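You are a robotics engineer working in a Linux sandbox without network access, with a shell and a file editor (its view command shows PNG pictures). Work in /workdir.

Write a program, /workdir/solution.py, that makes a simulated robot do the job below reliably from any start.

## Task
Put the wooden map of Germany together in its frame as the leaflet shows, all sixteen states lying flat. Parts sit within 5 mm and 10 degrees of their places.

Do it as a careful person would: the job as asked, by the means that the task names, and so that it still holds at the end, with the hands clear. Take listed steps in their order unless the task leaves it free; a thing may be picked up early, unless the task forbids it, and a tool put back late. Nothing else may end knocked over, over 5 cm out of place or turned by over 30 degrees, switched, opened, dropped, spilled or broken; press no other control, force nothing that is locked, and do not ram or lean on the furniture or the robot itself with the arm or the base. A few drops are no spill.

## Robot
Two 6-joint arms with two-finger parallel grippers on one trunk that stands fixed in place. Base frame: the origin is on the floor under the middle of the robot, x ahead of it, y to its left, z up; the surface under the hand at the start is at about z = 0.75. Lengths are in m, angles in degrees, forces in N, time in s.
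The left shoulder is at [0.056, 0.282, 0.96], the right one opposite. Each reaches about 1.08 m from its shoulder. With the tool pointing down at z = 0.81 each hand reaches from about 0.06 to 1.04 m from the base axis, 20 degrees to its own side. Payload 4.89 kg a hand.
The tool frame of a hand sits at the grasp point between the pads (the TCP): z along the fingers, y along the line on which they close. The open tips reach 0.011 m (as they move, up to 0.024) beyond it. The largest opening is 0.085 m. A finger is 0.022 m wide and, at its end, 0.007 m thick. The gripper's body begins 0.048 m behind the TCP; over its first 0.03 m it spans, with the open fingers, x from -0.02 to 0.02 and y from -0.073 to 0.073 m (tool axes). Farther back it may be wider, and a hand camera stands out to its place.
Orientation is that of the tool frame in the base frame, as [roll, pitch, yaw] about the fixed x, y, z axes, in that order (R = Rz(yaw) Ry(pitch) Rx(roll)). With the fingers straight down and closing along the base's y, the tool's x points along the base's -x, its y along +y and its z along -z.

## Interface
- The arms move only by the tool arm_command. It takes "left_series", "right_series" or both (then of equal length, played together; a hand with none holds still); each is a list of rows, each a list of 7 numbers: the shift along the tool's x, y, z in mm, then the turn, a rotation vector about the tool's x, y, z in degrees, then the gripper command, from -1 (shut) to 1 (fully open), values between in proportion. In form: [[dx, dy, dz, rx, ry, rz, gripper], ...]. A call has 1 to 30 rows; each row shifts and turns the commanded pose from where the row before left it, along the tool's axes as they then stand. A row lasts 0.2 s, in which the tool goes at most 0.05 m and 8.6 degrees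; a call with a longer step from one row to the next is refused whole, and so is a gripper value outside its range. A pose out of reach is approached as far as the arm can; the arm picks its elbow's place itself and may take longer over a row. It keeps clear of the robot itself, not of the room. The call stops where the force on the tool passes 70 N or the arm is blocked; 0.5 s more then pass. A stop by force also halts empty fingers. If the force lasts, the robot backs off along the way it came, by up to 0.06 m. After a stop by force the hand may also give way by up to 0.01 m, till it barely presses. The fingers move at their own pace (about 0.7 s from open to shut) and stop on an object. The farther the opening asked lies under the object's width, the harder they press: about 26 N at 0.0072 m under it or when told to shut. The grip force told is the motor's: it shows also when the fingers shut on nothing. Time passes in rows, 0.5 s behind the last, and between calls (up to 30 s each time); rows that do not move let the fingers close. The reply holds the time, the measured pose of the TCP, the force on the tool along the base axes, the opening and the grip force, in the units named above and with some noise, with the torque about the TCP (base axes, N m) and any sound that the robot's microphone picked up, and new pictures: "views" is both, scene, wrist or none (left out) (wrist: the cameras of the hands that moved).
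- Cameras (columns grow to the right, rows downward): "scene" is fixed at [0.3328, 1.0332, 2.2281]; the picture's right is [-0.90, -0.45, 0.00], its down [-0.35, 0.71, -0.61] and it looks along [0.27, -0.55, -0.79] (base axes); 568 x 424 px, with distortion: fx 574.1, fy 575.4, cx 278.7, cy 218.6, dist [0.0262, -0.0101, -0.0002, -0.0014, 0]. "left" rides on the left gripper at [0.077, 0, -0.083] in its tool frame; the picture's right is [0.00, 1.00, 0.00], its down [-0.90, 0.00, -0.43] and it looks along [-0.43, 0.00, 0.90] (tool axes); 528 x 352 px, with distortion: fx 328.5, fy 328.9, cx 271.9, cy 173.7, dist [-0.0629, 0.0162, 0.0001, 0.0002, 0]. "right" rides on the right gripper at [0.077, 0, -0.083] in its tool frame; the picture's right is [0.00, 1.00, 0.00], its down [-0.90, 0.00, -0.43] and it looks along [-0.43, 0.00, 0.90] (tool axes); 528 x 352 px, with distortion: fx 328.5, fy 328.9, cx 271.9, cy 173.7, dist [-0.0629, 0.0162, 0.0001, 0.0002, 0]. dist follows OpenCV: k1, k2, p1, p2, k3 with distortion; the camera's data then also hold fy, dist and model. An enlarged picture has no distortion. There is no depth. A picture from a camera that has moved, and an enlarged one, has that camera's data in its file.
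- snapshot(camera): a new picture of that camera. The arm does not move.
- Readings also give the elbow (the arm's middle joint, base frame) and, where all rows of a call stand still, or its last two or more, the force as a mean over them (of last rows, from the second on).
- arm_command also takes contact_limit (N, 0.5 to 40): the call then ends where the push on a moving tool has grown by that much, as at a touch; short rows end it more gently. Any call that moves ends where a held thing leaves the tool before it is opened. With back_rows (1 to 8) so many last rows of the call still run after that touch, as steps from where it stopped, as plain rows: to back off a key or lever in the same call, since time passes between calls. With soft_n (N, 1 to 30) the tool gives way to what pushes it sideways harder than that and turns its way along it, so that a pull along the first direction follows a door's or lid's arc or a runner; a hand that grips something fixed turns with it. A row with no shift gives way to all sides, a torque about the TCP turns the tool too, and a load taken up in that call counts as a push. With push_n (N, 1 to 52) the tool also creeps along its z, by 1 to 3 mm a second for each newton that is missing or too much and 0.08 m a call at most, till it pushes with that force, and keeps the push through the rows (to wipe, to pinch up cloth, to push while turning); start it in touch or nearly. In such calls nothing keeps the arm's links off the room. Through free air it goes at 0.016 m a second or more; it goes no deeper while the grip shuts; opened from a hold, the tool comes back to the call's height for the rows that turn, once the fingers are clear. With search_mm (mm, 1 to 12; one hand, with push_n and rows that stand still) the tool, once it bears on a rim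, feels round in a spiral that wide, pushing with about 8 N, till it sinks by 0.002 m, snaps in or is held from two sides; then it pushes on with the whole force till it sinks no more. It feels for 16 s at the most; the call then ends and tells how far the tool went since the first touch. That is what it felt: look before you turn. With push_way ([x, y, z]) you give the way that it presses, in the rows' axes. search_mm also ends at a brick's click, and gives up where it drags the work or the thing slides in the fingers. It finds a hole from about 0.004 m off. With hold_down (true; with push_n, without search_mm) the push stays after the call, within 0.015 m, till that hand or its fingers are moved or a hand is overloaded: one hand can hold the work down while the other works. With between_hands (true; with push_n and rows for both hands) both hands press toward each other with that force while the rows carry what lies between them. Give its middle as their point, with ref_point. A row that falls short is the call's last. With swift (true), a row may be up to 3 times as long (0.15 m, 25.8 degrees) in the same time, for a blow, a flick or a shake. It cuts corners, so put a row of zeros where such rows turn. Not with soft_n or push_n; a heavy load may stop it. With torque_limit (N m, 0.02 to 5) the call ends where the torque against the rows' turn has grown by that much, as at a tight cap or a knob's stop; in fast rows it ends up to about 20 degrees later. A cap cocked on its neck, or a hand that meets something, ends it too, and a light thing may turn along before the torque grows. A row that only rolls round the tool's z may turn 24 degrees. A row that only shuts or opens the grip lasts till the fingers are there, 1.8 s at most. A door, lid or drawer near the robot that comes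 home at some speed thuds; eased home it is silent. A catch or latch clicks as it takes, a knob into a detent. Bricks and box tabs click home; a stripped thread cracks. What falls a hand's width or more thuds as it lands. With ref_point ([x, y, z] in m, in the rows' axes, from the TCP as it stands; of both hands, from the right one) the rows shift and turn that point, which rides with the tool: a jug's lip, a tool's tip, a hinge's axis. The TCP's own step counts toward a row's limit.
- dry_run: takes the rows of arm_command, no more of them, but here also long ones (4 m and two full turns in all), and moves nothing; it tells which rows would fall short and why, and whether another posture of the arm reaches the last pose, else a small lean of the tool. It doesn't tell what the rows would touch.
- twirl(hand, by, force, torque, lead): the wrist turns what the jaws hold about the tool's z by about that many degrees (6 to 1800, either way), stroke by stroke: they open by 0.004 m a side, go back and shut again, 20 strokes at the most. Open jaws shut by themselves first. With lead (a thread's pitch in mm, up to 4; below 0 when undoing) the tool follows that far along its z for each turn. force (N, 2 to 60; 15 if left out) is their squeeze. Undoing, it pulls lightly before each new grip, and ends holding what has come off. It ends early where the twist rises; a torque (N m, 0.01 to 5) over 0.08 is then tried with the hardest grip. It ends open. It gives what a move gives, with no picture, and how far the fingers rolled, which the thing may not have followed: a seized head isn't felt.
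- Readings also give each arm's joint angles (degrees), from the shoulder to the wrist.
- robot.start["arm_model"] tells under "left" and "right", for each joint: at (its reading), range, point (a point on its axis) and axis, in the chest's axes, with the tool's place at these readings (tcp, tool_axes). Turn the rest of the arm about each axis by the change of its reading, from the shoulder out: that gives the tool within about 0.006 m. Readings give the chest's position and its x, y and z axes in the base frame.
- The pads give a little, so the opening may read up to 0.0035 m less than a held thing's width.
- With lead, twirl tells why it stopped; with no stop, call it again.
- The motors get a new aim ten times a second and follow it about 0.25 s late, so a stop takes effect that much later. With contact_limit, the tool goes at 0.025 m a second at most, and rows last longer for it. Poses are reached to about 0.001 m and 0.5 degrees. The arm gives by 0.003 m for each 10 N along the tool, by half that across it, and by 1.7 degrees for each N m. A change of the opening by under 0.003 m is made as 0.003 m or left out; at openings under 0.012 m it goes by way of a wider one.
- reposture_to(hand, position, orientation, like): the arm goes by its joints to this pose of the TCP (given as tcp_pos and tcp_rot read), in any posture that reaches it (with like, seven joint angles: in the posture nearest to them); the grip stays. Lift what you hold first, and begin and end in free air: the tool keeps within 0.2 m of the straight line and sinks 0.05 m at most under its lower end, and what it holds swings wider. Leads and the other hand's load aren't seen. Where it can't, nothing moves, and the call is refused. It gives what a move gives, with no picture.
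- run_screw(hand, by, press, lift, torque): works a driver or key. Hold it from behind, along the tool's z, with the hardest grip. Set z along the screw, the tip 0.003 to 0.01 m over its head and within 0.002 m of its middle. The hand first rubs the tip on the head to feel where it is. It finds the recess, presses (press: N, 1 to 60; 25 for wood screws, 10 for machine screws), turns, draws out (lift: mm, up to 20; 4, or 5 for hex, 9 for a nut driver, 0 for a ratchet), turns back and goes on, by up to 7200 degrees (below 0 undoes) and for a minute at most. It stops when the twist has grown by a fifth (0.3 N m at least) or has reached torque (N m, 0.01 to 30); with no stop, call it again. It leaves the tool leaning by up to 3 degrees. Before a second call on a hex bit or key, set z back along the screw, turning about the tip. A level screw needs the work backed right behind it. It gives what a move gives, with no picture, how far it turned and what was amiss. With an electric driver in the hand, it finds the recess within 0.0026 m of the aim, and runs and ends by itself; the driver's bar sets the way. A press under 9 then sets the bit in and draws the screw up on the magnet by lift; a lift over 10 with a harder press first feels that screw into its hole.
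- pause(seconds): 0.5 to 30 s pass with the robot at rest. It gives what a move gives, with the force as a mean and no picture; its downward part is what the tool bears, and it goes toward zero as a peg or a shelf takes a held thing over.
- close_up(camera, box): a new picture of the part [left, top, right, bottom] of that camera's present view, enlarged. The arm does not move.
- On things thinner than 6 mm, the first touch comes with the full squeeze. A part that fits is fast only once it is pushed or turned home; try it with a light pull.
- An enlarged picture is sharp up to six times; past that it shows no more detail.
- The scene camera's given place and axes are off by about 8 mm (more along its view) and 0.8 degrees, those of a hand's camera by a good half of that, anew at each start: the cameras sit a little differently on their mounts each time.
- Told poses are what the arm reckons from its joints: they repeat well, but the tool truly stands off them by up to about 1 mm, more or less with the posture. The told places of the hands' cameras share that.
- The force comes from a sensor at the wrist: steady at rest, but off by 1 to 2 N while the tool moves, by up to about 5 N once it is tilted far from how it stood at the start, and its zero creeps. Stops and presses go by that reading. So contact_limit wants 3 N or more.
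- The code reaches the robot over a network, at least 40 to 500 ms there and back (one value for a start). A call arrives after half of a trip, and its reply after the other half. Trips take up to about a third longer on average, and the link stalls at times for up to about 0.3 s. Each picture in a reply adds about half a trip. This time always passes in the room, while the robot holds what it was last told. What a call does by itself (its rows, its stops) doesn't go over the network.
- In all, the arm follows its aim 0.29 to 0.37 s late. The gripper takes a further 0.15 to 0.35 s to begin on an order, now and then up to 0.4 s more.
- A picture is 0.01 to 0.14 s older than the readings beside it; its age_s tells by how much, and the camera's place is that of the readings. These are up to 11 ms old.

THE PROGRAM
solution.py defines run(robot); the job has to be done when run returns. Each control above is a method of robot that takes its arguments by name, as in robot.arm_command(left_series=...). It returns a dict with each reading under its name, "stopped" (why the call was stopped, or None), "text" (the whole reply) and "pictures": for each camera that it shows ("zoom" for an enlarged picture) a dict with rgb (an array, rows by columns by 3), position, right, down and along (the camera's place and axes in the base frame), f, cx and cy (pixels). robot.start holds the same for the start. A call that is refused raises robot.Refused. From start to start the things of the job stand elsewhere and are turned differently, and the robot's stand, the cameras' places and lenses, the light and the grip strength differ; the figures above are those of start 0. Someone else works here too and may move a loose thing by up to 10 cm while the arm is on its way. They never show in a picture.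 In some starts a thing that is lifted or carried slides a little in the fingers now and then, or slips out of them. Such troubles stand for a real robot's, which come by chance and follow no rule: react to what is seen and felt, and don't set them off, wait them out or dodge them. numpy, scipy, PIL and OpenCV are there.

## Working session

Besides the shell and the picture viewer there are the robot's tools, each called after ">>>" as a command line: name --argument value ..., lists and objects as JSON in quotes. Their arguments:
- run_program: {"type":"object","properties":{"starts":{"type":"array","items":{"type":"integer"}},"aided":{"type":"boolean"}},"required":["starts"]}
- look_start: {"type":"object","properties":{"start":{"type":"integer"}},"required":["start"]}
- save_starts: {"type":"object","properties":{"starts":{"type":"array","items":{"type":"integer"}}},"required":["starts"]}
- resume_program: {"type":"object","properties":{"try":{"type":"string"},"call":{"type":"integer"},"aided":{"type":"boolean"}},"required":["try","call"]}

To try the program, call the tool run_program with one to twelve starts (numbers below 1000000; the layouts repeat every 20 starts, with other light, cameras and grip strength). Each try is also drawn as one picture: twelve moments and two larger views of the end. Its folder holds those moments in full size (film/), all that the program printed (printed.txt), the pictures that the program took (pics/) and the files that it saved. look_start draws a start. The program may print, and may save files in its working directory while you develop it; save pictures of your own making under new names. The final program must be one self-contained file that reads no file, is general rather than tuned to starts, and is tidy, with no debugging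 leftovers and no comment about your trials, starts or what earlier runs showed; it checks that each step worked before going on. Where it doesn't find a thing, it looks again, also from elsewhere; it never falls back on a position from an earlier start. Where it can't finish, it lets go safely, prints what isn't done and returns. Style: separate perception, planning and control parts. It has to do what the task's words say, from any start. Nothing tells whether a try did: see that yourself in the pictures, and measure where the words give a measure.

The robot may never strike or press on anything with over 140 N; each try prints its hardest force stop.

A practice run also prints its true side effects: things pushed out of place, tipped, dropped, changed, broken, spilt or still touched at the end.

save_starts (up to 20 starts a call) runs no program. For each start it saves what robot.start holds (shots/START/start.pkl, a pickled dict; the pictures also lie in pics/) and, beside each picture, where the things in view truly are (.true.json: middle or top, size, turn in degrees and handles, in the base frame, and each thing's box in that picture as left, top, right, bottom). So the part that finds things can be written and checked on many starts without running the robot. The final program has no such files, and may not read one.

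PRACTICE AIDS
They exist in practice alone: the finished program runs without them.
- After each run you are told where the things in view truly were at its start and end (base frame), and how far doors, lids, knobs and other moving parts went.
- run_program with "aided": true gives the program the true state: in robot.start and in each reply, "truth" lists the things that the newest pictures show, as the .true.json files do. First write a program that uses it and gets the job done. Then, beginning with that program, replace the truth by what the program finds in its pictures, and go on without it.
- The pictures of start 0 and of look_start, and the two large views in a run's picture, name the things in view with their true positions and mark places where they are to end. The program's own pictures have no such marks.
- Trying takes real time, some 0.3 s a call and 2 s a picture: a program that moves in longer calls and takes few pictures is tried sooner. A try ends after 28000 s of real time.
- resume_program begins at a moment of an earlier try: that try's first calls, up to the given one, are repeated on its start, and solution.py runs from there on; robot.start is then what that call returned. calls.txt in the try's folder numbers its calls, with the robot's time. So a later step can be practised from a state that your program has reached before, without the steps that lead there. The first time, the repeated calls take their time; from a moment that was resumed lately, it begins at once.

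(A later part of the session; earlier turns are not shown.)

```bash
cd /workdir && cat parts/5_job.py dev/hook.py dev/dbg.py sh.py
```

```text
# ======================================================================================================
# The job
# ======================================================================================================

HOVER_HEIGHT = 3.5       # of a part's underside over the frame's top, for the last look
CREDIBLE = 0.7
FRAME_SLACK = (3, 3, 3, 0.6, 0.6, 0.6)
SEATED_SLACK = (0.3, 0.3, 0.05, 0.05, 0.05, 0.3)
HELD_SLACK = (1.5, 1.5, 1.0, 2, 2, 4)
UNSURE_SLACK = (2, 2, 3, 5, 5, 3)

# Where the cameras are turned to in search of loose parts, in map coordinates, for the right hand.
SURVEY_SPOTS = ((290, -60), (290, 110), (290, 260), (470, 60), (470, -90), (470, 220), (120, -220))


class Job:
    """Knows where things are, and takes the parts into the frame one by one."""

    def __init__(self, robot):
        self.left, self.right = self.arms = Arm(robot, "left"), Arm(robot, "right")
        self.frame = None
        self.loose = {}      # the poses of the parts that have been found and are not yet in the frame
        self.seated = {}     # the poses, in map coordinates, of the parts that are
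        self.vacated = []    # shapes and poses of the places that parts have been taken from

    # ---- Moving about ----

    def park(self, arm):
        outward = np.sign(arm.reach.base[1])
        spot = shifted(downward(0), arm.reach.base + (420, 60 * outward, 0))
        if norm((arm.aim - spot)[:3, 3]) > 20:
            arm.travel(spot, self.frame)

    def use(self, arm):
        self.park(self.right if arm is self.left else self.left)
        arm.set_jaws(APPROACH_OPENING)

    def look_at(self, arm, target, distance, heading=0.0, tilt=0.0):
        self.use(arm)
        arm.travel(viewpoint(arm.reach, arm.camera_in_tool, target, distance, heading, tilt), self.frame)
        return arm.look()

    # ---- Finding things ----

    def seek_frame(self, arm):
        for x, y in ((690, 0), (690, 150), (690, -150), (540, 0), (820, 0)):
            frame = find_frame(self.look_at(arm, (x, y, TABLE_HEIGHT), 430, tilt=12), self.seated)
            if frame:
                self.frame = frame.pose
                return
        raise Interrupted("the frame is not to be seen")

    def calibrate_camera(self, arm):
        """Looks at the empty frame from several sides, to learn how the camera sits on the hand."""
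        sightings = []
        for heading, tilt, distance in ((0, -15, 300), (70, 10, 290), (0, 20, 230), (-70, 10, 290)) * 2:
            view = self.look_at(arm, transform(self.frame, (0, -20, 0)), distance, heading, tilt)
            frame = find_frame(view)
            if frame and sightings and norm((frame.pose - self.frame)[:2, 3]) > 25:
                sightings = []
            if frame:
                self.frame = frame.pose
                sightings.append((view.told_pose, inv(view.pose) @ frame.pose))
            else:
                self.seek_frame(arm)
            if len(sightings) == 4:
                arm.correction, self.frame = calibrate(sightings, self.frame)
                return
        raise Interrupted("the frame is not seen well enough to calibrate the cameras")

    def unclaimed(self, places, on_frame):
        """Which places are free of the parts that are known."""
        points = at_height(places, TABLE_HEIGHT)
        free = np.ones(len(places), bool)
        if not on_frame:
            free &= (np.abs(transform(inv(self.frame), points)[:, :2]) > np.array(FRAME_SIZE[:2]) / 2).any(axis=1)
        for knob in self.knobs():
            free &= norm(places - knob[:2], axis=1) > 1.7 * KNOB_RADIUS
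        return free

    def knobs(self, but=None):
        poses = {**self.loose, **{name: self.frame @ pose for name, pose in self.seated.items()}}
        return np.array([transform(pose, (0, 0, PART_HEIGHT - 3)) for name, pose in poses.items() if name != but])

    def recognise(self, arm, view, names, on_frame=False):
        """Notes which of the named parts lie in the view; small or doubtful ones get an enlarged look."""
        for surface in (TABLE_HEIGHT + 3, TABLE_HEIGHT + 11)[:1 + on_frame]:
            search = Search(view, surface)
            for name in sorted(set(names) - set(self.loose), key=lambda name: -PARTS[name].radius):
                shape = PARTS[name]
                for body, belief in find_part(search, shape, lambda places: self.unclaimed(places, on_frame)):
                    if belief < 0.85 or shape.is_small:
                        belief = self.examine(arm, body)
                    if belief > CREDIBLE:
                        self.loose[name] = body.pose
                        break

    def examine(self, arm, body):
        """Fits a lying part to an enlarged picture of it, and tells how credible it is then."""
        view = arm.look(transform(body.pose, (0, 0, 10)), body.shape.radius + 14)
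        fit([view], [body], reaches=(4, 2.5, 1.5, 0.8, 0.4))
        return credibility(view, body)

    def survey(self, arm, names, spots):
        for x, y in spots:
            if all(name in self.loose for name in names):
                break
            x = -x if arm is self.left else x
            view = self.look_at(arm, transform(self.frame, (x, y, -FRAME_SIZE[2])), 290)
            self.recognise(arm, view, names)

    def seek(self, name, near=None):
        """Looks for a part: round where it was last, then on the frame, then all over the table."""
        self.loose.pop(name, None)
        targets = [transform(self.frame, (0, y, 0)) for y in (-70, 70)]
        if near is not None:
            targets = [np.r_[near[:2] + offset, TABLE_HEIGHT] for offset in ((0, 0), (90, 0), (-90, 0))] + targets
        for target in targets:
            if name not in self.loose:
                arm = min(self.arms, key=lambda arm: norm(arm.reach.base - target))
                self.recognise(arm, self.look_at(arm, target, 280, tilt=8), [name], on_frame=True)
        for arm in self.arms:
            self.survey(arm, [name], SURVEY_SPOTS)

    def measure(self, arm, body):
        """Fits the frame, the parts in it and one more part to the hand's present view."""
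        frame = Body(FRAME, self.frame, FRAME_SLACK)
        others = {name: Body(PARTS[name], pose, SEATED_SLACK, parent=frame, sunk=True)
                  for name, pose in self.seated.items()}
        views = [arm.look()]
        if body.shape.is_small:
            views.append(arm.look(transform(body.pose, (0, 0, 5)), 32))
        fit(views, [frame, *others.values(), body], reaches=(4, 2.5, 1.5, 0.8, 0.5, 0.4))
        if not frame.agrees(support=0.4):
            raise Interrupted("the frame is not where it was")
        self.frame = frame.pose
        self.seated.update({name: other.local for name, other in others.items() if other.agrees()})

    # ---- Handling a part ----

    def choose(self, name):
        """The hand and transfer for a part, and whether that goes to its place or only to a stopover."""
        shape = PARTS[name]

        def best_to(places):
            options = [(arm, plan_transfer(arm.reach, arm.last_view, shape, self.loose[name], places,
                                           self.knobs(but=name), self.frame)) for arm in self.arms]
            return min((option for option in options if option[1]), key=lambda option: option[1].cost, default=None)

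        yaws = range(0, 360, 30) if shape.is_peg else [0]
        direct = best_to([self.frame @ shape.home @ flat_pose(yaw=yaw) for yaw in yaws])
        if direct:
            return *direct, True
        clearings = [(PARTS[state], self.frame @ PARTS[state].home) for state in STATES if state not in self.seated]
        indirect = best_to(stopovers(shape, clearings + self.vacated, transform(self.frame, (0, -90, 0))))
        if indirect:
            return *indirect, False
        raise Interrupted("no hand can take it")

    def take(self, arm, name, grasp):
        """Picks a part up by its knob; tells its pose in the tool frame."""
        self.use(arm)
        lying = self.loose[name]
        arm.travel(raised(lying @ grasp, LOOK_HEIGHT), self.frame)
        body = Body(PARTS[name], lying, LYING_SLACK)
        if self.examine(arm, body) < 0.55:
            self.seek(name, near=lying[:3, 3])
            raise Interrupted("it was not where it had been")
        self.loose[name] = body.pose
        goal = body.pose @ grasp
        arm.nudge(raised(goal, 24), stride=15)
        arm.follow([raised(goal, 0) @ inv(arm.pose) @ arm.aim], stride=4, contact_limit=5)
        arm.set_jaws(0)
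        if not arm.holds_knob:
            raise Interrupted("the fingers missed the knob")
        in_hand = inv(arm.pose) @ body.pose
        in_hand = shifted(in_hand, (0, -transform(in_hand, (0, 0, 16))[1], 0))
        self.vacated.append((body.shape, self.loose.pop(name)))
        return in_hand

    def carry(self, arm, in_hand, place):
        height = TABLE_HEIGHT + CARRY_HEIGHT
        arm.rise(height - (arm.pose @ in_hand)[2, 3])
        arm.travel(raised(place, height - place[2, 3]) @ inv(in_hand), self.frame)

    def sight(self, arm, name, in_hand):
        """Measures the held part against the frame; tells its pose in the tool frame and its place."""
        if not arm.holds_knob:
            raise Interrupted("it has slipped out")
        body = Body(PARTS[name], arm.pose @ in_hand, HELD_SLACK, held=True)
        self.measure(arm, body)
        if not body.agrees(support=0.5):
            raise Interrupted("it is not seen in the fingers")
        yaw = yaw_of(inv(self.frame) @ body.pose) if body.shape.is_peg else 0.0
        return inv(arm.pose) @ body.pose, self.frame @ fitting_place(body.shape, self.seated, yaw)

    def insert(self, arm, name, in_hand):
        """Lowers the held part into its place."""
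        hover, radius = HOVER_HEIGHT + RECESS_DEPTH, PARTS[name].radius
        in_hand, place = self.sight(arm, name, in_hand)
        for _ in range(5):
            arm.nudge(raised(place, max(hover, (arm.pose @ in_hand - place)[2, 3] - 12)) @ inv(in_hand))
            arm.nudge(raised(place, hover) @ inv(in_hand))
            in_hand, place = self.sight(arm, name, in_hand)
            arm.settle(raised(place, hover - 0.5) @ inv(in_hand), radius)
            if arm.feel_down(place @ inv(in_hand)) < 2:
                return place
        raise Interrupted("it does not go in")

    def let_go(self, arm):
        arm.set_jaws(RELEASE_OPENING)
        arm.rise(LOOK_HEIGHT)

    def check(self, arm, name, pose):
        """Notes a part that has been let go as seated, or else as loose."""
        shape = PARTS[name]
        body = Body(shape, pose, UNSURE_SLACK, sunk=True)
        self.measure(arm, body)
        local = inv(self.frame) @ body.pose
        off = inv(shape.home) @ local
        yaw = 0.0 if shape.is_peg else yaw_of(off)
        if body.agrees(support=0.5) and norm(off[:3, 3]) < 2 and abs(yaw) < 5 and lean_of(off) < 2:
            self.seated[name] = shape.home @ flat_pose(*off[:2, 3], 0, yaw)
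        else:
            self.loose[name] = body.pose
            raise Interrupted("it does not lie flat in its place")

    def move_part(self, name):
        """One try at bringing a part to its place, or to a stopover on the way there."""
        arm, transfer, direct = self.choose(name)
        try:
            in_hand = self.take(arm, name, transfer.grasp)
            self.carry(arm, in_hand, transfer.place)
            if direct:
                place = self.insert(arm, name, in_hand)
                self.let_go(arm)
                self.check(arm, name, place)
            else:
                self.set_down(arm)
                self.loose[name] = transfer.place
        except Interrupted:
            near = arm.pose[:3, 3]
            self.set_down(arm)
            if name not in self.loose:
                self.seek(name, near)
            raise

    def set_down(self, arm):
        """Leaves whatever the hand holds on what lies beneath it, and takes the hand clear."""
        if arm.holds_knob:
            try:
                depth = arm.pose[2, 3] - TABLE_HEIGHT - FINGER_TIP
                arm.follow([raised(arm.aim, -depth)], stride=1.5, contact_limit=4)
            except Interrupted:
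                pass
        if arm.jaws == 0 or arm.pose[2, 3] < TABLE_HEIGHT + FINGER_TIP + CARRY_HEIGHT:
            self.let_go(arm)

    def put_in(self, name):
        for _ in range(8):
            if name in self.seated:
                return
            try:
                if name not in self.loose:
                    self.seek(name)
                if name not in self.loose:
                    raise Interrupted("it is not to be found")
                self.move_part(name)
            except Interrupted as trouble:
                print(f"{name}: {trouble}")

    def run(self):
        self.seek_frame(self.left)
        for arm in self.arms:
            self.calibrate_camera(arm)
            self.survey(arm, PARTS, SURVEY_SPOTS[:2])
        for spot in SURVEY_SPOTS[2:]:
            for arm in (self.right, self.left):
                self.survey(arm, PARTS, [spot])
        for name in PARTS:
            self.put_in(name)


def run(robot):
    job = Job(robot)
    try:
        job.run()
    except Interrupted as trouble:
        print(f"Stopped: {trouble}")
    for arm in job.arms:
        job.set_down(arm)
        job.park(arm)
    missing = [name for name in PARTS if name not in job.seated]
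    print(f"Not in the frame: {', '.join(missing)}" if missing else "All sixteen states lie in the frame.")


# ---- development logging ----
import pickle as _pk, time as _tm
_LOG = []
_OUT = open("dev.txt", "w")
def _p(*a):
    print(*a, file=_OUT, flush=True)
def _r(x, n=2):
    return np.round(x, n).tolist()
_T = [0.0, None]
_read = Arm.read
def _read2(self, reply):
    _read(self, reply); _T[0] = reply["time"]
Arm.read = _read2
_vinit = View.__init__
_VIEWS = []
def _vinit2(self, picture, correction, tool, opening):
    _vinit(self, picture, correction, tool, opening)
    self.index = len(_VIEWS)
    pic = {k: v for k, v in picture.items() if k != "rgb"}
    pic["png"] = cv2.imencode(".png", picture["rgb"])[1]
    _VIEWS.append((pic, correction, tool, opening))
View.__init__ = _vinit2
_fit = fit
_CTX = [""]
def fit(views, bodies, reaches=(2.5, 1.5, 0.8, 0.4), others=()):
    before = [b.local.copy() for b in bodies]
    _fit(views, bodies, reaches, others)
    if _CTX[0]:
        _LOG.append(dict(ctx=_CTX[0], t=_T[0], views=[v.index for v in views], reaches=reaches,
                         bodies=[dict(name=b.shape.name, supposed=b.supposed, before=p, local=b.local, pose=b.pose, slack=b.slack, child=b.parent is not None,
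                                      held=b.held, sunk=b.sunk, seen=b.seen, support=b.support, swell=b.swell) for b, p in zip(bodies, before)]))
        b, f = bodies[-1], bodies[0]
        text = f"  [{len(_LOG)-1}] {_CTX[0]} v{views[0].index} {b.shape.name[:12]} sup {b.support:.2f}/{b.seen} sw {b.swell:.2f} moved {_r(step_of(inv(before[-1]) @ b.local))}"
        if f.shape is FRAME and f is not b:
            text += f" | off {_r(step_of(inv(b.shape.home) @ inv(f.pose) @ b.pose))} | frame {f.support:.2f}/{f.seen} {_r(step_of(inv(before[0]) @ f.local), 1)}"
            text += " nb " + " ".join(f"{o.support:.1f}" for o in bodies[1:-1] if o.seen > 25)
        else:
            text += f" cred {credibility(views[0], b):.2f} at {_r(b.pose[:3, 3], 1)} {yaw_of(b.pose):.1f} lean {lean_of(b.pose):.1f}"
        _p(text)
def _wrap(cls, name, ctx=False, show=None):
    inner = getattr(cls, name)
    def outer(self, *a, **k):
        old = _CTX[0]
        if ctx: _CTX[0] = name
        try:
            result = inner(self, *a, **k)
        except Interrupted as e:
            _p(f"  !! {name}: {e} t={_T[0]}"); raise
        finally:
            _CTX[0] = old
        if show: _p(show(self, a, result))
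        return result
    setattr(cls, name, outer)
for _n in ("examine", "sight", "check", "inspect"):
    if hasattr(Job, _n): _wrap(Job, _n, ctx=True)
_wrap(Job, "calibrate_camera", show=lambda s, a, r: f"calib {a[0].side} {_r(step_of(a[0].correction))} frame {_r(step_of(s.frame))}")
_wrap(Job, "recognise", show=lambda s, a, r: f"recognise {a[0].side} v{a[1].index} missing {[n[:8] for n in a[2] if n not in s.loose]} t={_T[0]}")
_wrap(Job, "choose", show=lambda s, a, r: f"== {a[0]} {r[0].side} cost {r[1].cost:.1f} tilt {180 - lean_of(r[1].grasp):.0f} heading {heading_of(s.loose[a[0]] @ r[1].grasp):.0f}->{heading_of(r[1].place @ r[1].grasp):.0f} direct {r[2]} t={_T[0]} cpu={_tm.process_time():.0f}")
_wrap(Job, "take", show=lambda s, a, r: f"  took, opening {a[0].opening:.1f}")
_wrap(Job, "carry")
_wrap(Arm, "nudge", show=lambda s, a, r: f"      nudge err {_r((s.pose - a[0])[:3, 3])} rot {_r(step_of(s.pose @ inv(a[0]))[3:])} aim {_r((s.aim - s.pose)[:3, 3])} F {_r(s.force, 1)} op {s.opening:.1f} z {s.pose[2, 3]:.1f}")
_wrap(Arm, "feel_down", show=lambda s, a, r: f"    felt down: {r:.2f}")
_run = run
def run(robot):
    began = _tm.time()
    try:
        _run(robot)
    finally:
        _pk.dump((_VIEWS, _LOG), open("log.pkl", "wb"))
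        print(f"robot time {_T[0]:.0f}, real {_tm.time() - began:.0f}, cpu {_tm.process_time():.0f}, pictures {len(_VIEWS)}")
import numpy as np,cv2,pickle,json,types,sys
def load(parts=('1_model','2_perception')):
    import glob
    src=''.join(open(f).read() for f in sorted(glob.glob('/workdir/parts/*.py')) if parts is None or f.split('/')[-1][:-3] in parts)
    m=types.ModuleType('S'); sys.modules['S']=m; open('/tmp/S.py','w').write(src); exec(compile(src,'/tmp/S.py','exec'),m.__dict__); return m
def overlay(S,view,bodies,up=2,others=()):
    o=cv2.resize(view.rgb.clip(0,255).astype('u1'),None,fx=up,fy=up,interpolation=cv2.INTER_CUBIC)
    cs,_=cv2.findContours(view.fingers,cv2.RETR_LIST,cv2.CHAIN_APPROX_SIMPLE); cv2.drawContours(o,[c*up for c in cs],-1,(255,0,255),1)
    cover=S.Cover(view,[*bodies,*others])
    for b in bodies:
        m=S.EdgeMatch(view,b,cover,0.4); px=view.project(S.transform(b.pose,m.points)); ok=m.on_edge()
        for p,k in zip(px,ok):
            x,y=np.round((p+0.5)*up-0.5).astype(int); o[y:y+1+(not k),x:x+1+(not k)]=(0,255,0) if k else (255,0,0)
    return o
def mont(ims,cols,path):
    h=max(i.shape[0] for i in ims); w=max(i.shape[1] for i in ims)
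    ims=[np.pad(i,((0,h-i.shape[0]),(0,w-i.shape[1]),(0,0))) for i in ims]
    while len(ims)%cols: ims.append(np.zeros_like(ims[0]))
    cv2.imwrite(path,np.vstack([np.hstack(ims[i:i+cols]) for i in range(0,len(ims),cols)])[:,:,::-1])
TN={'Bavaria':'bavaria piece','Lower Saxony':'lower saxony piece','North Rhine-Westphalia':'north rhine-westphalia piece','Baden-Wuerttemberg':'baden-wuerttemberg piece','Brandenburg':'brandenburg piece','Mecklenburg':'mecklenburg piece','Saxony-Anhalt':'saxony-anhalt piece','Hesse':'hesse piece','Rhineland-Palatinate':'rhineland-palatinate piece','Saxony':'saxony piece','Thuringia':'thuringia piece','Schleswig-Holstein':'schleswig-holstein piece','Saarland':'saarland piece','Hamburg':'hamburg peg','Bremen':'bremen peg'}
def true_pose(S,name,t):
    sh=S.PARTS[name]; c=(sh.outline.max(0)+sh.outline.min(0))/2
    return S.flat_pose(t['centre'][0]*1000,t['centre'][1]*1000,t['foot_top_z'][0]*1000,t['yaw'])@S.flat_pose(-c[0],-c[1])
def start_view(S,s,side):
    d=pickle.load(open(f'/workdir/shots/{s}/start.pkl','rb')); p=dict(d['pictures'][side])
    K=np.array([[p['f'],0,p['cx']],[0,p['fy'],p['cy']],[0,0,1]]); K2=K.copy(); K2[1,1]=p['f']
    p['rgb']=cv2.undistort(p['rgb'],K,np.array(p['dist']),None,K2)
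    tool=S.pose_of(np.array(d[side+'_tcp_pos'])*1000); tool[:3,:3]=S.Rotation.from_euler('xyz',d[side+'_tcp_rot'],degrees=True).as_matrix()
    v=S.View(p,np.eye(4),tool,85); v.fingers|=S.widened((p['rgb'].max(2)<30).astype('u1')*(np.arange(352)[:,None]>215).astype('u1'),1)*0
    T={}
    for c in('scene','left','right'):
        for t in json.load(open(f'/workdir/shots/{s}/pics/000_{c}.true.json'))['things']: T[t['name']]=t
    return v,T
class Run:
    def __init__(s,S,path):
        import glob
        path=sorted(glob.glob(f'/workdir/runs/{path}*'))[0]
        s.S=S; s.V,s.L=pickle.load(open(path+'/log.pkl','rb'))
    def view(s,i):
        pic,c,tool,op=s.V[i]; p=dict(pic); p['rgb']=cv2.imdecode(pic['png'],1); v=s.S.View(p,c,tool,op); v.index=i; return v
    def entry(s,k,key='before'):
        S=s.S; e=s.L[k]; bodies=[]
        for b in e['bodies']:
            x=S.Body(S.FRAME if b['name']=='frame' else S.PARTS[b['name']],b['supposed'],b['slack'],parent=bodies[0] if b['child'] else None,held=b['held'],sunk=b['sunk'])
            x.local=b[key]
            if key=='local': x.swell=b['swell']
            bodies.append(x)
        return [s.view(i) for i in e['views']],bodies,e
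def label(im,t):
    cv2.putText(im,t,(4,18),0,0.6,(255,255,0),1,cv2.LINE_AA); return im
import sys; sys.path.insert(0,'dev')
from dbg import *
# sh.py run cols up entries...   (vN = raw view)
S=load(None); R=Run(S,sys.argv[1]); ims=[]; up=int(sys.argv[3])
for a in sys.argv[4:]:
    if a[0]=='v': ims.append(label(cv2.resize(R.view(int(a[1:])).rgb.astype('u1'),None,fx=up,fy=up,interpolation=cv2.INTER_CUBIC),a)); continue
    vs,bs,e=R.entry(int(a),'local')
    for v in vs: ims.append(label(overlay(S,v,bs,up),f"[{a}] {e['ctx']} v{v.index} {bs[-1].shape.name}"))
mont(ims,int(sys.argv[2]),'v/a.png')
```

```bash
cd /workdir && ls runs runs/006_start3 | head -40 && grep -v nudge runs/006_start3/dev.txt | cut -c1-230 | head -90
```

```text
runs:
002_start3
003_start3
004_start3
005_start13
006_start3
007_start3
007_start4
007_start5
008_start5

runs/006_start3:
calls.txt
dev.txt
film
film.png
log.pkl
pics
printed.txt
solution.py
calib left [6.39, -2.54, 5.57, -0.22, 0.61, 0.3] frame [664.54, 56.73, 762.97, 0.04, -0.11, -89.63]
  [0] examine v6 Saarland sup 0.78/111 sw 0.16 moved [-0.62, -1.84, 2.58, -0.24, -0.47, -0.25] cred 0.78 at [685.7, 339.6, 755.5] -72.3 lean 0.6
  [1] examine v7 Hamburg sup 0.49/130 sw -0.06 moved [1.3, 3.85, -2.63, 4.35, -0.37, 2.93] cred 0.49 at [531.0, 454.8, 750.7] 2.9 lean 4.4
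  [2] examine v8 Bremen sup 0.56/127 sw 0.10 moved [-0.77, -0.73, 6.95, 17.19, -12.77, 3.2] cred 0.56 at [563.0, 437.1, 761.8] 1.3 lean 21.4
  [3] examine v9 Bremen sup 0.55/132 sw -0.01 moved [3.73, -1.42, -0.51, -4.2, -8.23, -0.89] cred 0.55 at [678.7, 337.4, 752.5] -0.6 lean 9.3
recognise left v5 missing ['North Rh', 'Saxony-A', 'Lower Sa', 'Mecklenb', 'Schleswi', 'Hesse', 'Thuringi', 'Saxony', 'Berlin', 'Bremen', 'Hamburg'] t=31.0
  [4] examine v11 Berlin sup 0.95/127 sw 0.08 moved [0.07, -0.08, 0.05, -0.41, -0.44, 3.78] cred 0.95 at [691.0, 290.4, 753.4] 3.8 lean 0.6
recognise left v10 missing ['North Rh', 'Saxony-A', 'Lower Sa', 'Mecklenb', 'Hesse', 'Thuringi', 'Saxony', 'Bremen', 'Hamburg'] t=37.4
calib right [2.42, 3.86, -8.71, 0.45, -0.07, 0.18] frame [664.51, 57.68, 762.88, 0.03, -0.03, -89.69]
recognise right v16 missing ['North Rh', 'Saxony-A', 'Hesse', 'Bremen', 'Hamburg'] t=68.4
  [5] examine v18 Hamburg sup 0.93/130 sw -0.10 moved [0.9, -2.75, -1.84, -0.42, -0.43, -4.77] cred 0.93 at [693.3, -327.9, 751.0] -4.8 lean 0.6
  [6] examine v19 Bremen sup 0.82/133 sw -0.11 moved [0.48, -1.16, -2.46, 0.99, -0.36, 0.82] cred 0.82 at [704.7, -381.3, 749.3] 0.8 lean 0.9
recognise right v17 missing ['Hesse'] t=72.4
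recognise right v20 missing ['Hesse'] t=76.7
recognise left v21 missing ['Hesse'] t=85.5
recognise right v22 missing ['Hesse'] t=92.9
recognise left v23 missing [] t=99.1
== North Rhine-Westphalia right cost 1.1 tilt 0 heading 12->10 direct True t=99.1 cpu=10
  [7] examine v24 North Rhine- sup 0.92/206 sw 0.07 moved [-0.5, 0.19, 0.41, 0.06, 0.06, 0.04] cred 0.92 at [784.2, -331.3, 754.9] -88.0 lean 0.2
  took, opening 12.0
  [8] sight v25 North Rhine- sup 0.75/140 sw 0.07 moved [0.21, -0.3, 0.53, -0.64, 0.31, 0.39] | off [0.26, -0.24, 38.86, -0.36, 0.4, 0.35] | frame 1.00/482 [0.1, -0.1, -0.1, -0.0, -0.0, -0.0] nb 
  [9] sight v26 North Rhine- sup 0.87/138 sw 0.13 moved [-0.46, -0.25, -0.13, 0.34, -0.15, -0.08] | off [-0.26, -0.93, 7.81, 0.16, -0.24, 0.26] | frame 1.00/340 [-0.2, -0.3, 0.1, -0.0, 0.0, 0.0] nb 
    felt down: 1.21
  [10] check v27 North Rhine- sup 0.98/196 sw 0.02 moved [0.43, -0.03, 0.72, 0.98, -0.16, -0.19] | off [0.34, -0.02, 0.83, 0.97, -0.19, -0.23] | frame 0.99/532 [0.1, 0.0, -0.2, 0.0, 0.0, 0.0] nb 
== Saxony-Anhalt right cost 1.3 tilt 0 heading 29->90 direct True t=147.6 cpu=11
  [11] examine v28 Saxony-Anhal sup 0.83/183 sw 0.23 moved [0.33, -0.41, 0.61, -0.17, 0.06, 0.12] cred 0.83 at [780.0, -180.1, 754.9] -150.5 lean 0.0
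  took, opening 12.0
  [12] sight v29 Saxony-Anhal sup 0.89/117 sw 0.04 moved [-0.65, -0.12, -0.21, 0.32, 0.11, -0.18] | off [-0.41, -0.69, 38.57, -0.0, 0.33, -0.28] | frame 0.94/569 [-0.1, 0.5, 0.1, 0.0, -0.0, -0.0] nb 0.7
  [13] sight v30 Saxony-Anhal sup 0.79/117 sw 0.12 moved [0.01, 0.21, 0.12, 0.43, 0.15, -0.29] | off [-0.29, 0.24, 7.62, 0.54, 0.15, -0.59] | frame 0.97/403 [0.3, 0.1, 0.3, -0.0, 0.0, 0.0] nb 
    felt down: 0.52
  [14] check v31 Saxony-Anhal sup 0.92/176 sw 0.17 moved [0.48, -0.51, 0.34, 0.33, 0.5, 0.64] | off [0.61, -0.07, 0.41, 0.31, 0.44, 0.64] | frame 0.95/565 [-0.1, -0.4, -0.1, 0.0, 0.1, 0.0] nb 0.9
== Brandenburg left cost 2.2 tilt 0 heading -84->-20 direct True t=187.5 cpu=11
  [15] examine v32 Brandenburg sup 0.86/216 sw 0.22 moved [0.44, 0.2, 0.25, -0.1, 0.05, 0.1] cred 0.86 at [540.8, 454.9, 754.5] -154.0 lean 0.3
  took, opening 12.0
  [16] sight v33 Brandenburg sup 0.78/113 sw 0.04 moved [-0.32, -0.71, -0.6, 0.4, -0.21, -0.05] | off [-1.37, -2.17, 38.42, 0.44, -0.15, -0.17] | frame 1.00/358 [0.9, 0.3, -0.1, 0.1, -0.0, 0.0] nb 1.0 0.8
  [17] sight v34 Brandenburg sup 0.86/113 sw 0.11 moved [0.05, -0.24, 0.35, -0.17, 0.03, 0.0] | off [-0.4, 0.3, 8.82, 0.03, 0.21, 0.21] | frame 1.00/223 [0.1, -0.1, 0.1, 0.0, -0.0, 0.0] nb 0.8
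    felt down: 0.72
  [18] check v35 Brandenburg sup 0.86/214 sw 0.02 moved [-0.05, -0.42, 0.56, 0.5, 0.31, 0.51] | off [0.42, -0.17, 0.55, 0.52, 0.32, 0.48] | frame 1.00/409 [-0.3, 0.1, 0.0, -0.0, -0.0, -0.0] nb 1.0 0.9
== Lower Saxony left cost 0.8 tilt 0 heading -127->-60 direct True t=240.5 cpu=12
  [19] examine v36 Lower Saxony sup 0.87/316 sw 0.14 moved [0.56, 0.81, 0.06, 0.04, -0.01, 0.05] cred 0.87 at [552.4, -177.0, 755.1] -157.1 lean 0.1
  took, opening 12.0
  [20] sight v37 Lower Saxony sup 0.85/256 sw 0.04 moved [-0.15, -0.67, 0.2, 0.03, -0.1, -0.18] | off [0.05, -1.15, 38.58, 0.04, -0.36, -0.23] | frame 1.00/286 [0.1, 0.0, -0.1, 0.1, -0.0, -0.0] nb 0.9 0.7 1.0
  [21] sight v38 Lower Saxony sup 0.90/257 sw 0.13 moved [-0.24, 0.05, -0.16, 0.07, -0.12, 0.01] | off [0.35, 0.51, 8.77, 0.23, 0.17, -0.25] | frame 1.00/192 [-0.2, -0.0, -0.2, -0.0, -0.0, 0.0] nb 0.9 0.8
    felt down: 1.18
  [22] check v39 Lower Saxony sup 0.95/312 sw -0.00 moved [0.31, 0.42, 1.15, 0.31, -0.06, 0.28] | off [0.52, 0.31, 1.09, 0.34, -0.1, 0.39] | frame 1.00/384 [0.0, 0.1, 0.1, -0.0, 0.0, -0.0] nb 0.9 0.9 0.8
== Mecklenburg right cost 0.9 tilt 0 heading -26->-20 direct True t=289.2 cpu=12
  [23] examine v40 Mecklenburg sup 0.92/204 sw 0.20 moved [-0.02, -0.01, 0.49, 0.12, -0.12, -0.04] cred 0.92 at [553.8, -334.9, 754.6] -95.6 lean 0.2
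  took, opening 12.0
  [24] sight v41 Mecklenburg sup 0.79/140 sw 0.15 moved [-0.05, -0.05, 0.11, -0.06, 0.13, -0.07] | off [0.73, 0.0, 38.75, 0.46, 0.18, -0.01] | frame 1.00/246 [-0.8, -0.3, 1.0, -0.4, 0.1, -0.1] nb 1.0 0.9 0.9
  [25] sight v42 Mecklenburg sup 0.91/140 sw 0.19 moved [0.31, 0.05, 0.03, 0.07, 0.07, -0.01] | off [-0.15, 1.17, 8.94, -0.01, 0.23, -0.52] | frame 0.94/206 [0.2, -0.2, 0.2, -0.2, 0.2, -0.0] nb 1.0 0.9 0.8
    felt down: 0.93
  [26] check v43 Mecklenburg sup 0.91/188 sw 0.03 moved [-0.93, 0.49, 1.38, 0.82, 0.04, -0.06] | off [-0.15, 0.51, 1.24, 0.64, 0.17, -0.34] | frame 0.90/340 [-0.5, 0.2, -0.3, 0.2, -0.1, 0.0] nb 0.9 0.9 0.9
== Schleswig-Holstein left cost 1.1 tilt 0 heading 17->40 direct True t=340.0 cpu=13
  [27] examine v44 Schleswig-Ho sup 0.85/163 sw 0.18 moved [0.15, -0.56, 0.82, -0.08, 0.04, 0.04] cred 0.85 at [760.5, 376.2, 754.8] -113.1 lean 0.4
  took, opening 12.0
  [28] sight v45 Schleswig-Ho sup 0.79/84 sw 0.05 moved [0.11, -0.52, 0.29, -0.16, -0.55, -0.25] | off [-0.19, -2.01, 37.68, -0.19, -0.18, -0.31] | frame 0.93/230 [1.3, 0.1, 0.4, -0.0, -0.4, 0.2] nb 0.9 1.0 1.0 0.9 0.9
  [29] sight v46 Schleswig-Ho sup 0.90/84 sw 0.08 moved [0.02, -0.23, 0.01, -0.34, 0.2, 0.09] | off [-0.2, 0.07, 8.61, -0.06, 0.33, 0.27] | frame 0.83/180 [-0.0, 0.1, 0.1, -0.1, 0.0, 0.0] nb 1.0 1.0 1.0 0.9 0.9
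    felt down: 1.21
  [30] check v47 Schleswig-Ho sup 0.79/163 sw 0.22 moved [-0.3, -0.01, 0.7, 1.27, 0.17, 0.53] | off [-0.6, 0.13, 0.62, 1.1, 0.19, 0.54] | frame 0.98/303 [0.0, 0.1, -0.3, 0.2, -0.0, -0.0] nb 0.8 1.0 1.0 0.9 0.9
== Bavaria left cost 0.8 tilt 0 heading 49->-20 direct True t=390.0 cpu=13
  [31] examine v48 Bavaria sup 0.93/307 sw 0.14 moved [0.02, 0.06, -0.26, -0.01, 0.03, 0.0] cred 0.93 at [579.0, 310.3, 754.7] -21.4 lean 0.2
  !! take: stopped in row 7 (left hand): the force on the tool changed by as much as was asked; the commanded pose now lies on the row's line, as far along as the tool got t=399.9
== Bavaria left cost 0.8 tilt 0 heading 49->-20 direct True t=403.6 cpu=13
  [32] examine v49 Bavaria sup 0.13/310 sw -0.03 moved [2.13, -0.01, -2.32, -0.04, 0.05, -0.39] cred 0.13 at [581.0, 309.6, 752.4] -21.8 lean 0.2
recognise left v50 missing [] t=411.1
  !! take: it was not where it had been t=411.1
== Bavaria left cost 0.8 tilt 0 heading 48->-20 direct True t=411.1 cpu=14
  [33] examine v51 Bavaria sup 0.93/309 sw 0.13 moved [-0.24, -0.25, 0.2, -0.11, -0.01, -0.03] cred 0.93 at [607.2, 300.2, 754.8] -22.3 lean 0.2
  took, opening 12.0
  [34] sight v52 Bavaria sup 0.95/255 sw 0.04 moved [0.83, -0.15, 0.22, 0.12, 0.02, -0.08] | off [1.18, 1.72, 38.34, -0.14, -0.24, -0.01] | frame 0.95/329 [-0.1, -0.3, -0.5, 0.4, 0.1, -0.1] nb 0.9
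  [35] sight v53 Bavaria sup 0.93/256 sw 0.03 moved [0.17, 0.17, -0.11, -0.04, -0.01, 0.04] | off [-0.05, 0.25, 8.49, 0.45, -0.02, 0.01] | frame 0.97/222 [0.1, 0.0, -0.3, -0.2, 0.0, 0.0] nb 0.9
    felt down: 1.29
  [36] check v54 Bavaria sup 0.89/303 sw 0.05 moved [-0.2, 0.21, 1.12, 0.19, -0.15, 0.02] | off [-0.25, 0.09, 1.03, -0.1, -0.01, 0.03] | frame 0.95/409 [0.0, 0.1, 0.4, 0.3, -0.1, -0.0] nb 0.9 1.0 1.0
== Baden-Wuerttemberg left cost 0.9 tilt 0 heading -29->40 direct True t=449.8 cpu=14
  [37] examine v55 Baden-Wuertt sup 0.91/210 sw 0.09 moved [1.53, -0.94, 1.19, 0.02, 0.05, 0.1] cred 0.91 at [793.5, 286.9, 755.3] -159.1 lean 0.3
  took, opening 12.0
  [38] sight v56 Baden-Wuertt sup 0.90/154 sw -0.02 moved [0.09, -0.35, -0.31, -0.16, 0.14, -0.19] | off [0.91, 0.27, 38.11, -0.26, 0.32, -0.12] | frame 0.90/255 [0.0, -0.0, 0.1, -0.2, -0.1, -0.0] nb 0.8 1.0 0.9
  [39] sight v57 Baden-Wuertt sup 0.96/155 sw 0.01 moved [0.03, -0.18, -0.1, 0.06, 0.06, -0.08] | off [0.25, 0.23, 7.78, 0.41, 0.32, 0.24] | frame 0.96/178 [-0.0, -0.1, 0.1, 0.0, -0.1, 0.0] nb 0.8
    felt down: 0.59
  [40] check v58 Baden-Wuertt sup 0.94/208 sw -0.03 moved [0.06, -0.7, 0.94, 0.14, 0.72, -0.3] | off [0.03, -0.75, 0.86, 0.26, 0.62, -0.16] | frame 0.86/331 [0.1, 0.1, -0.2, -0.1, 0.1, -0.1] nb 1.0 0.8 1.0 1.0 0.9
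== Saarland left cost 0.9 tilt 0 heading 48->30 direct True t=495.8 cpu=15
  [41] examine v59 Saarland sup 0.19/110 sw -0.03 moved [0.8, -0.38, -1.01, 0.02, -0.08, 0.57] cred 0.19 at [685.6, 338.8, 754.5] -71.8 lean 0.6
  [42] examine v61 Saarland sup 0.88/114 sw 0.25 moved [-0.09, -0.19, 1.24, 1.04, -0.26, 0.4] cred 0.88 at [686.1, 339.8, 754.1] -71.6 lean 1.3
recognise left v60 missing [] t=505.2
  !! take: it was not where it had been t=505.2
== Saarland left cost 0.0 tilt 0 heading 28->10 direct True t=505.2 cpu=15
  [43] examine v62 Saarland sup 0.24/109 sw -0.04 moved [0.26, 0.28, -1.21, -0.04, -0.15, -1.16] cred 0.24 at [686.5, 339.7, 752.9] -72.8 lean 1.3
  [44] examine v64 Saarland sup 0.92/114 sw 0.25 moved [-0.06, -0.07, 0.86, 1.07, -0.15, 0.46] cred 0.92 at [686.3, 339.7, 754.1] -71.5 lean 1.3
recognise left v63 missing [] t=512.9
  !! take: it was not where it had been t=512.9
```

View /workdir/start0/pics/000_scene.png

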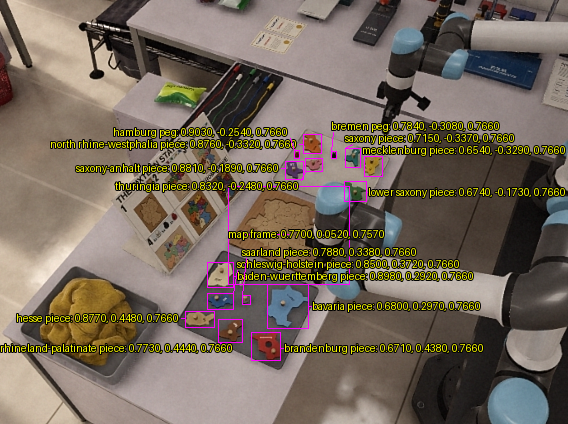

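```bash
cd /workdir && grep -v nudge runs/006_start3/dev.txt | cut -c1-230 | sed -n '118,260p' | grep -v "recognise" | head -110; python3 sh.py 006 2 2 41 42 43 44
```

```text
  [56] examine v82 Saarland sup 0.88/114 sw 0.23 moved [-0.12, -0.18, 1.05, 0.91, -0.3, 0.42] cred 0.88 at [686.2, 339.9, 754.3] -71.7 lean 1.2
  !! take: it was not where it had been t=559.5
== Rhineland-Palatinate left cost 0.9 tilt 0 heading 18->-40 direct True t=559.5 cpu=19
  [57] examine v83 Rhineland-Pa sup 0.89/186 sw 0.16 moved [-0.4, -0.29, -0.02, 0.03, -0.04, -0.19] cred 0.89 at [673.4, 456.0, 754.6] -31.8 lean 0.1
  took, opening 12.0
  [58] sight v84 Rhineland-Pa sup 0.70/112 sw -0.07 moved [0.19, -1.67, 2.61, -0.89, 1.42, -1.73] | off [2.05, -0.89, 39.9, -0.71, 1.65, -1.67] | frame 0.87/270 [-0.2, -0.3, 0.6, -0.0, -0.2, -0.1] nb 1.0 0.8 0.8
  [59] sight v85 Rhineland-Pa sup 0.85/110 sw -0.10 moved [0.23, 1.44, -1.84, 1.13, -1.1, 1.94] | off [0.44, 0.97, 6.96, 1.0, -1.2, 1.96] | frame 0.95/192 [-0.4, 0.1, -0.2, 0.0, 0.1, -0.0] nb 1.0 0.8 0.8
    felt down: 1.03
  [60] check v86 Rhineland-Pa sup 0.79/185 sw -0.06 moved [0.1, 0.83, 1.31, 1.49, 0.12, 0.75] | off [0.12, 0.65, 1.12, 1.44, 0.17, 0.69] | frame 0.89/284 [-0.0, 0.3, 0.3, 0.1, -0.0, 0.0] nb 1.0 1.0 0.9 0.7 0.9
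== Hesse left cost 1.1 tilt 0 heading -8->-10 direct True t=605.7 cpu=20
  [61] examine v87 Hesse sup 0.86/187 sw 0.11 moved [0.32, 0.23, -0.55, 0.26, 0.17, -0.07] cred 0.86 at [741.8, 556.8, 750.9] -88.5 lean 0.5
  took, opening 12.0
  [62] sight v88 Hesse sup 0.81/113 sw 0.16 moved [0.3, 0.2, -0.08, 0.04, -0.08, -0.28] | off [0.95, 0.31, 37.49, -0.19, -0.51, -0.6] | frame 0.94/286 [0.3, 0.2, -1.0, 0.0, 0.4, 0.1] nb 0.8 1.0 1.0 0.6 0.9 0.9 0.8
  [63] sight v89 Hesse sup 0.88/113 sw 0.22 moved [-0.01, -0.01, -0.26, 0.02, -0.01, 0.0] | off [0.25, 0.37, 7.41, -0.02, 0.26, -0.17] | frame 0.92/194 [0.1, 0.1, 0.1, -0.1, -0.1, 0.1] nb 1.0 0.8 0.9 0.8
    felt down: 0.01
  [64] check v90 Hesse sup 0.88/178 sw -0.05 moved [0.02, -0.25, 0.88, 0.15, 0.15, -0.34] | off [0.25, 0.09, 0.94, -0.01, 0.04, -0.67] | frame 0.96/305 [-0.1, -0.1, -0.1, 0.2, 0.1, -0.1] nb 0.9 1.0 0.8 0.8 0.9 0.9 0.9 0.8
== Thuringia right cost 1.2 tilt 0 heading 14->30 direct True t=652.7 cpu=20
  [65] examine v91 Thuringia sup 0.79/162 sw 0.03 moved [0.14, -1.52, 1.34, -0.33, -0.11, 0.25] cred 0.79 at [731.9, -236.6, 755.6] -105.4 lean 0.3
  took, opening 11.6
  [66] sight v92 Thuringia sup 0.86/84 sw 0.10 moved [-0.08, 0.23, -0.08, -0.04, 0.02, 0.05] | off [0.5, 2.16, 38.18, -0.26, 0.04, -0.17] | frame 0.94/311 [-0.6, -0.5, 0.2, -0.2, 0.0, -0.1] nb 1.0 0.8 0.9 1.0 0.9 0.8 0.6 0.9
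  [67] sight v93 Thuringia sup 0.74/84 sw 0.11 moved [-0.07, -0.25, 0.19, -0.31, 0.15, 0.28] | off [-0.39, -0.24, 8.94, -0.37, -0.2, 0.08] | frame 0.90/204 [-0.0, 0.2, -0.1, 0.1, 0.0, 0.0] nb 1.0 0.8 0.9 0.8 0.9 1.0
    felt down: 1.44
  [68] check v94 Thuringia sup 0.90/162 sw -0.06 moved [0.58, -0.12, 1.94, -0.56, -0.66, 0.09] | off [0.54, 0.11, 1.77, -0.45, -0.78, -0.17] | frame 0.89/356 [0.0, -0.0, 0.2, -0.1, 0.1, -0.0] nb 0.9 1.0 0.9 0.9 1.0 1.0 0.8 0.7 0.9
== Saxony right cost 1.1 tilt 0 heading 21->30 direct True t=703.9 cpu=21
  [69] examine v95 Saxony sup 0.87/189 sw 0.21 moved [0.26, -0.26, 0.21, -0.19, -0.16, -0.05] cred 0.87 at [619.4, -331.0, 754.9] -99.1 lean 0.4
  took, opening 12.0
  [70] sight v96 Saxony sup 0.81/118 sw 0.05 moved [-0.38, 0.0, -0.19, -0.02, 0.07, -0.08] | off [-0.2, 1.34, 37.55, -0.24, 0.42, -0.3] | frame 0.98/179 [0.1, -0.1, 0.5, -0.0, -0.2, -0.0] nb 1.0 0.8 1.0 0.9 1.0 0.7 1.0 0.8
  [71] sight v97 Saxony sup 0.85/117 sw -0.02 moved [-0.39, -0.54, 0.81, 0.18, -0.33, -0.02] | off [-0.19, -0.13, 9.59, 0.3, -0.37, -0.33] | frame 1.00/146 [-0.2, 0.2, -0.2, -0.0, 0.1, 0.0] nb 1.0 0.9 0.9 1.0 0.8 1.0 1.0
    felt down: 1.20
  [72] check v98 Saxony sup 0.88/182 sw 0.13 moved [0.28, 0.68, 0.46, -0.08, -0.66, 0.46] | off [0.37, 0.78, -0.08, -0.05, -0.47, 0.04] | frame 0.96/227 [-0.1, 0.0, 0.3, -0.0, -0.2, 0.0] nb 1.0 1.0 0.9 0.6 1.0 1.0 0.9 1.0 0.7 1.0 
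== Berlin left cost 0.0 tilt 0 heading 4->0 direct True t=750.9 cpu=22
  [73] examine v99 Berlin sup 0.79/130 sw 0.03 moved [0.89, 0.05, -1.6, 0.02, 0.42, 5.53] cred 0.79 at [691.9, 290.5, 751.8] 9.3 lean 0.5
  took, opening 11.6
  [74] sight v100 Berlin sup 0.90/97 sw -0.11 moved [1.25, -0.35, -2.52, 0.71, 3.8, -0.02] | off [0.59, 0.57, 34.55, -2.54, 3.88, 90.12] | frame 0.96/249 [0.7, 0.1, -0.4, 0.1, 0.0, -0.0] nb 0.9 0.9 0.9 0.9 1.0 1.0 1.0 0.9 0.9 1.0
  [75] sight v102 Berlin sup 0.84/100 sw -0.20 moved [0.07, -0.22, -0.19, -0.77, 0.09, 0.0] | off [0.86, 1.02, 7.89, -0.88, -0.53, 90.13] | frame 0.86/162 [-0.1, -0.2, 0.3, -0.2, -0.0, 0.0] nb 1.0 0.9 0.8 0.9 1.0 1.0 0.9 0.9
    felt down: 2.09
  [76] sight v104 Berlin sup 0.80/97 sw -0.09 moved [0.72, -0.16, -0.28, -0.12, 0.29, 0.04] | off [1.08, 1.6, 9.02, -0.13, -0.01, 90.16] | frame 0.83/165 [-0.1, 0.3, -0.3, 0.1, -0.0, -0.0] nb 1.0 0.9 0.8 0.9 1.0 1.0 0.9 0.9
    felt down: 2.22
  [77] sight v106 Berlin sup 0.82/121 sw -0.00 moved [-4.14, -1.24, -0.24, -1.93, 16.2, -0.08] | off [0.42, -3.4, 8.72, -14.46, 11.11, 89.35] | frame 0.82/166 [0.3, -0.2, 0.3, 0.0, -0.0, 0.0] nb 1.0 0.9 0.8 0.9 1.0 1.0 0.8 0.9
    felt down: 3.39
  [78] sight v108 Berlin sup 0.76/122 sw -0.03 moved [-0.87, -2.78, 1.01, -9.5, -0.58, -0.05] | off [2.7, 0.85, 9.62, -7.23, -8.14, 89.37] | frame 0.72/276 [-0.1, -0.5, -0.1, -0.0, 0.1, -0.1] nb 1.0 0.9 0.8 0.8 1.0 1.0 0.8 0.8
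    felt down: 3.71
  [79] sight v110 Berlin sup 0.85/119 sw -0.12 moved [-8.39, -0.52, 4.25, -0.79, 1.28, 0.12] | off [0.67, -7.77, 12.51, -1.53, 0.52, 89.69] | frame 0.71/328 [-0.3, 0.1, 0.2, 0.0, -0.0, 0.0] nb 0.8 0.9 0.9 0.8 1.0 0.8 1.0 0.8 0.9
    felt down: 6.37
  [80] examine v113 Berlin sup 0.50/127 sw 0.05 moved [-1.19, -0.81, 1.19, 0.14, 0.15, 1.52] cred 0.50 at [713.7, -17.0, 754.2] 1.5 lean 0.2
  [81] examine v114 Berlin sup 0.54/126 sw 0.07 moved [-0.93, -0.8, 3.17, -1.65, 0.02, -2.91] cred 0.54 at [710.9, -17.0, 764.6] -2.9 lean 1.6
  [82] examine v116 Berlin sup 0.23/120 sw -0.04 moved [-6.68, 0.26, -80.8, -0.12, 0.08, 2.01] cred 0.23 at [705.4, -17.5, 680.8] 2.0 lean 0.1
  [83] examine v118 Berlin sup 0.68/128 sw 0.14 moved [2.64, 0.02, 3.03, -0.32, -13.11, 1.76] cred 0.68 at [717.5, -15.9, 755.2] 1.8 lean 13.2
  [84] examine v119 Berlin sup 0.44/130 sw 0.11 moved [-6.89, 0.24, 17.88, -0.3, -9.08, 0.93] cred 0.44 at [701.9, -15.5, 778.4] 0.9 lean 9.1
  [85] examine v122 Berlin sup 0.52/126 sw 0.08 moved [0.9, -1.79, 1.73, -8.21, -2.43, 3.66] cred 0.52 at [723.5, -17.8, 754.8] 3.8 lean 8.6
  [86] examine v123 Berlin sup 0.50/126 sw 0.04 moved [1.16, -2.06, 1.54, -9.14, -3.63, 2.86] cred 0.50 at [721.6, -16.2, 762.2] 3.1 lean 9.9
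  [87] examine v124 Berlin sup 0.63/126 sw -0.02 moved [0.88, -2.33, -0.02, -11.93, -0.29, -0.06] cred 0.63 at [714.7, -17.4, 760.0] -0.0 lean 11.9
  [88] examine v128 Berlin sup 0.21/133 sw -0.02 moved [0.85, 0.22, 0.34, 0.11, 0.05, 1.12] cred 0.21 at [1064.6, 301.6, 752.3] 1.1 lean 0.1
  [89] examine v142 Berlin sup 0.53/126 sw 0.02 moved [1.28, -2.3, 0.21, -7.45, -2.94, 0.14] cred 0.53 at [724.0, -18.2, 753.0] 0.3 lean 8.0
  [90] examine v143 Berlin sup 0.55/126 sw -0.03 moved [1.47, -2.58, -0.1, -8.63, -3.58, 0.06] cred 0.55 at [722.1, -16.6, 760.3] 0.3 lean 9.4
  [91] examine v147 Berlin sup 0.48/124 sw -0.09 moved [0.92, 0.25, -0.47, 0.32, 0.33, -4.94] cred 0.48 at [1065.2, 300.9, 751.6] -4.9 lean 0.4
  [92] examine v161 Berlin sup 0.52/126 sw 0.06 moved [1.05, -1.95, 1.4, -8.0, -2.98, 1.19] cred 0.52 at [723.7, -18.2, 754.2] 1.4 lean 8.6
  [93] examine v162 Berlin sup 0.52/125 sw 0.11 moved [4.29, -0.94, 2.18, -6.88, -15.5, 3.36] cred 0.52 at [716.1, -19.8, 755.0] 4.4 lean 17.0
  [94] examine v163 Berlin sup 0.58/126 sw 0.00 moved [1.27, -2.36, 0.85, -8.86, -3.82, -0.08] cred 0.58 at [721.7, -16.7, 761.1] 0.2 lean 9.8
  [95] examine v180 Berlin sup 0.49/128 sw 0.05 moved [1.18, -2.15, 0.72, -8.22, -2.68, -0.03] cred 0.49 at [723.6, -18.1, 753.9] 0.2 lean 8.7
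  [96] examine v181 Berlin sup 0.52/126 sw -0.06 moved [1.84, -2.69, -1.34, -8.62, -3.12, 3.92] cred 0.52 at [722.1, -16.8, 759.2] 4.1 lean 9.2
  [97] examine v188 Berlin sup 0.30/133 sw -0.01 moved [1.18, -3.23, -0.11, -9.53, 0.04, -0.71] cred 0.30 at [901.3, 364.0, 752.9] -0.7 lean 9.5
  [98] examine v199 Berlin sup 0.53/127 sw 0.05 moved [1.1, -2.05, 1.17, -8.24, -2.99, 0.02] cred 0.53 at [723.5, -18.2, 753.9] 0.2 lean 8.8
  [99] examine v208 Berlin sup 0.48/126 sw 0.04 moved [0.9, -2.15, 0.9, -7.17, -2.72, -0.02] cred 0.48 at [723.8, -17.8, 753.7] 0.2 lean 7.7
  [100] examine v209 Berlin sup 0.55/126 sw -0.13 moved [2.37, -3.19, -3.81, -7.32, -3.11, 0.75] cred 0.55 at [723.0, -17.2, 756.6] 1.0 lean 8.0
```

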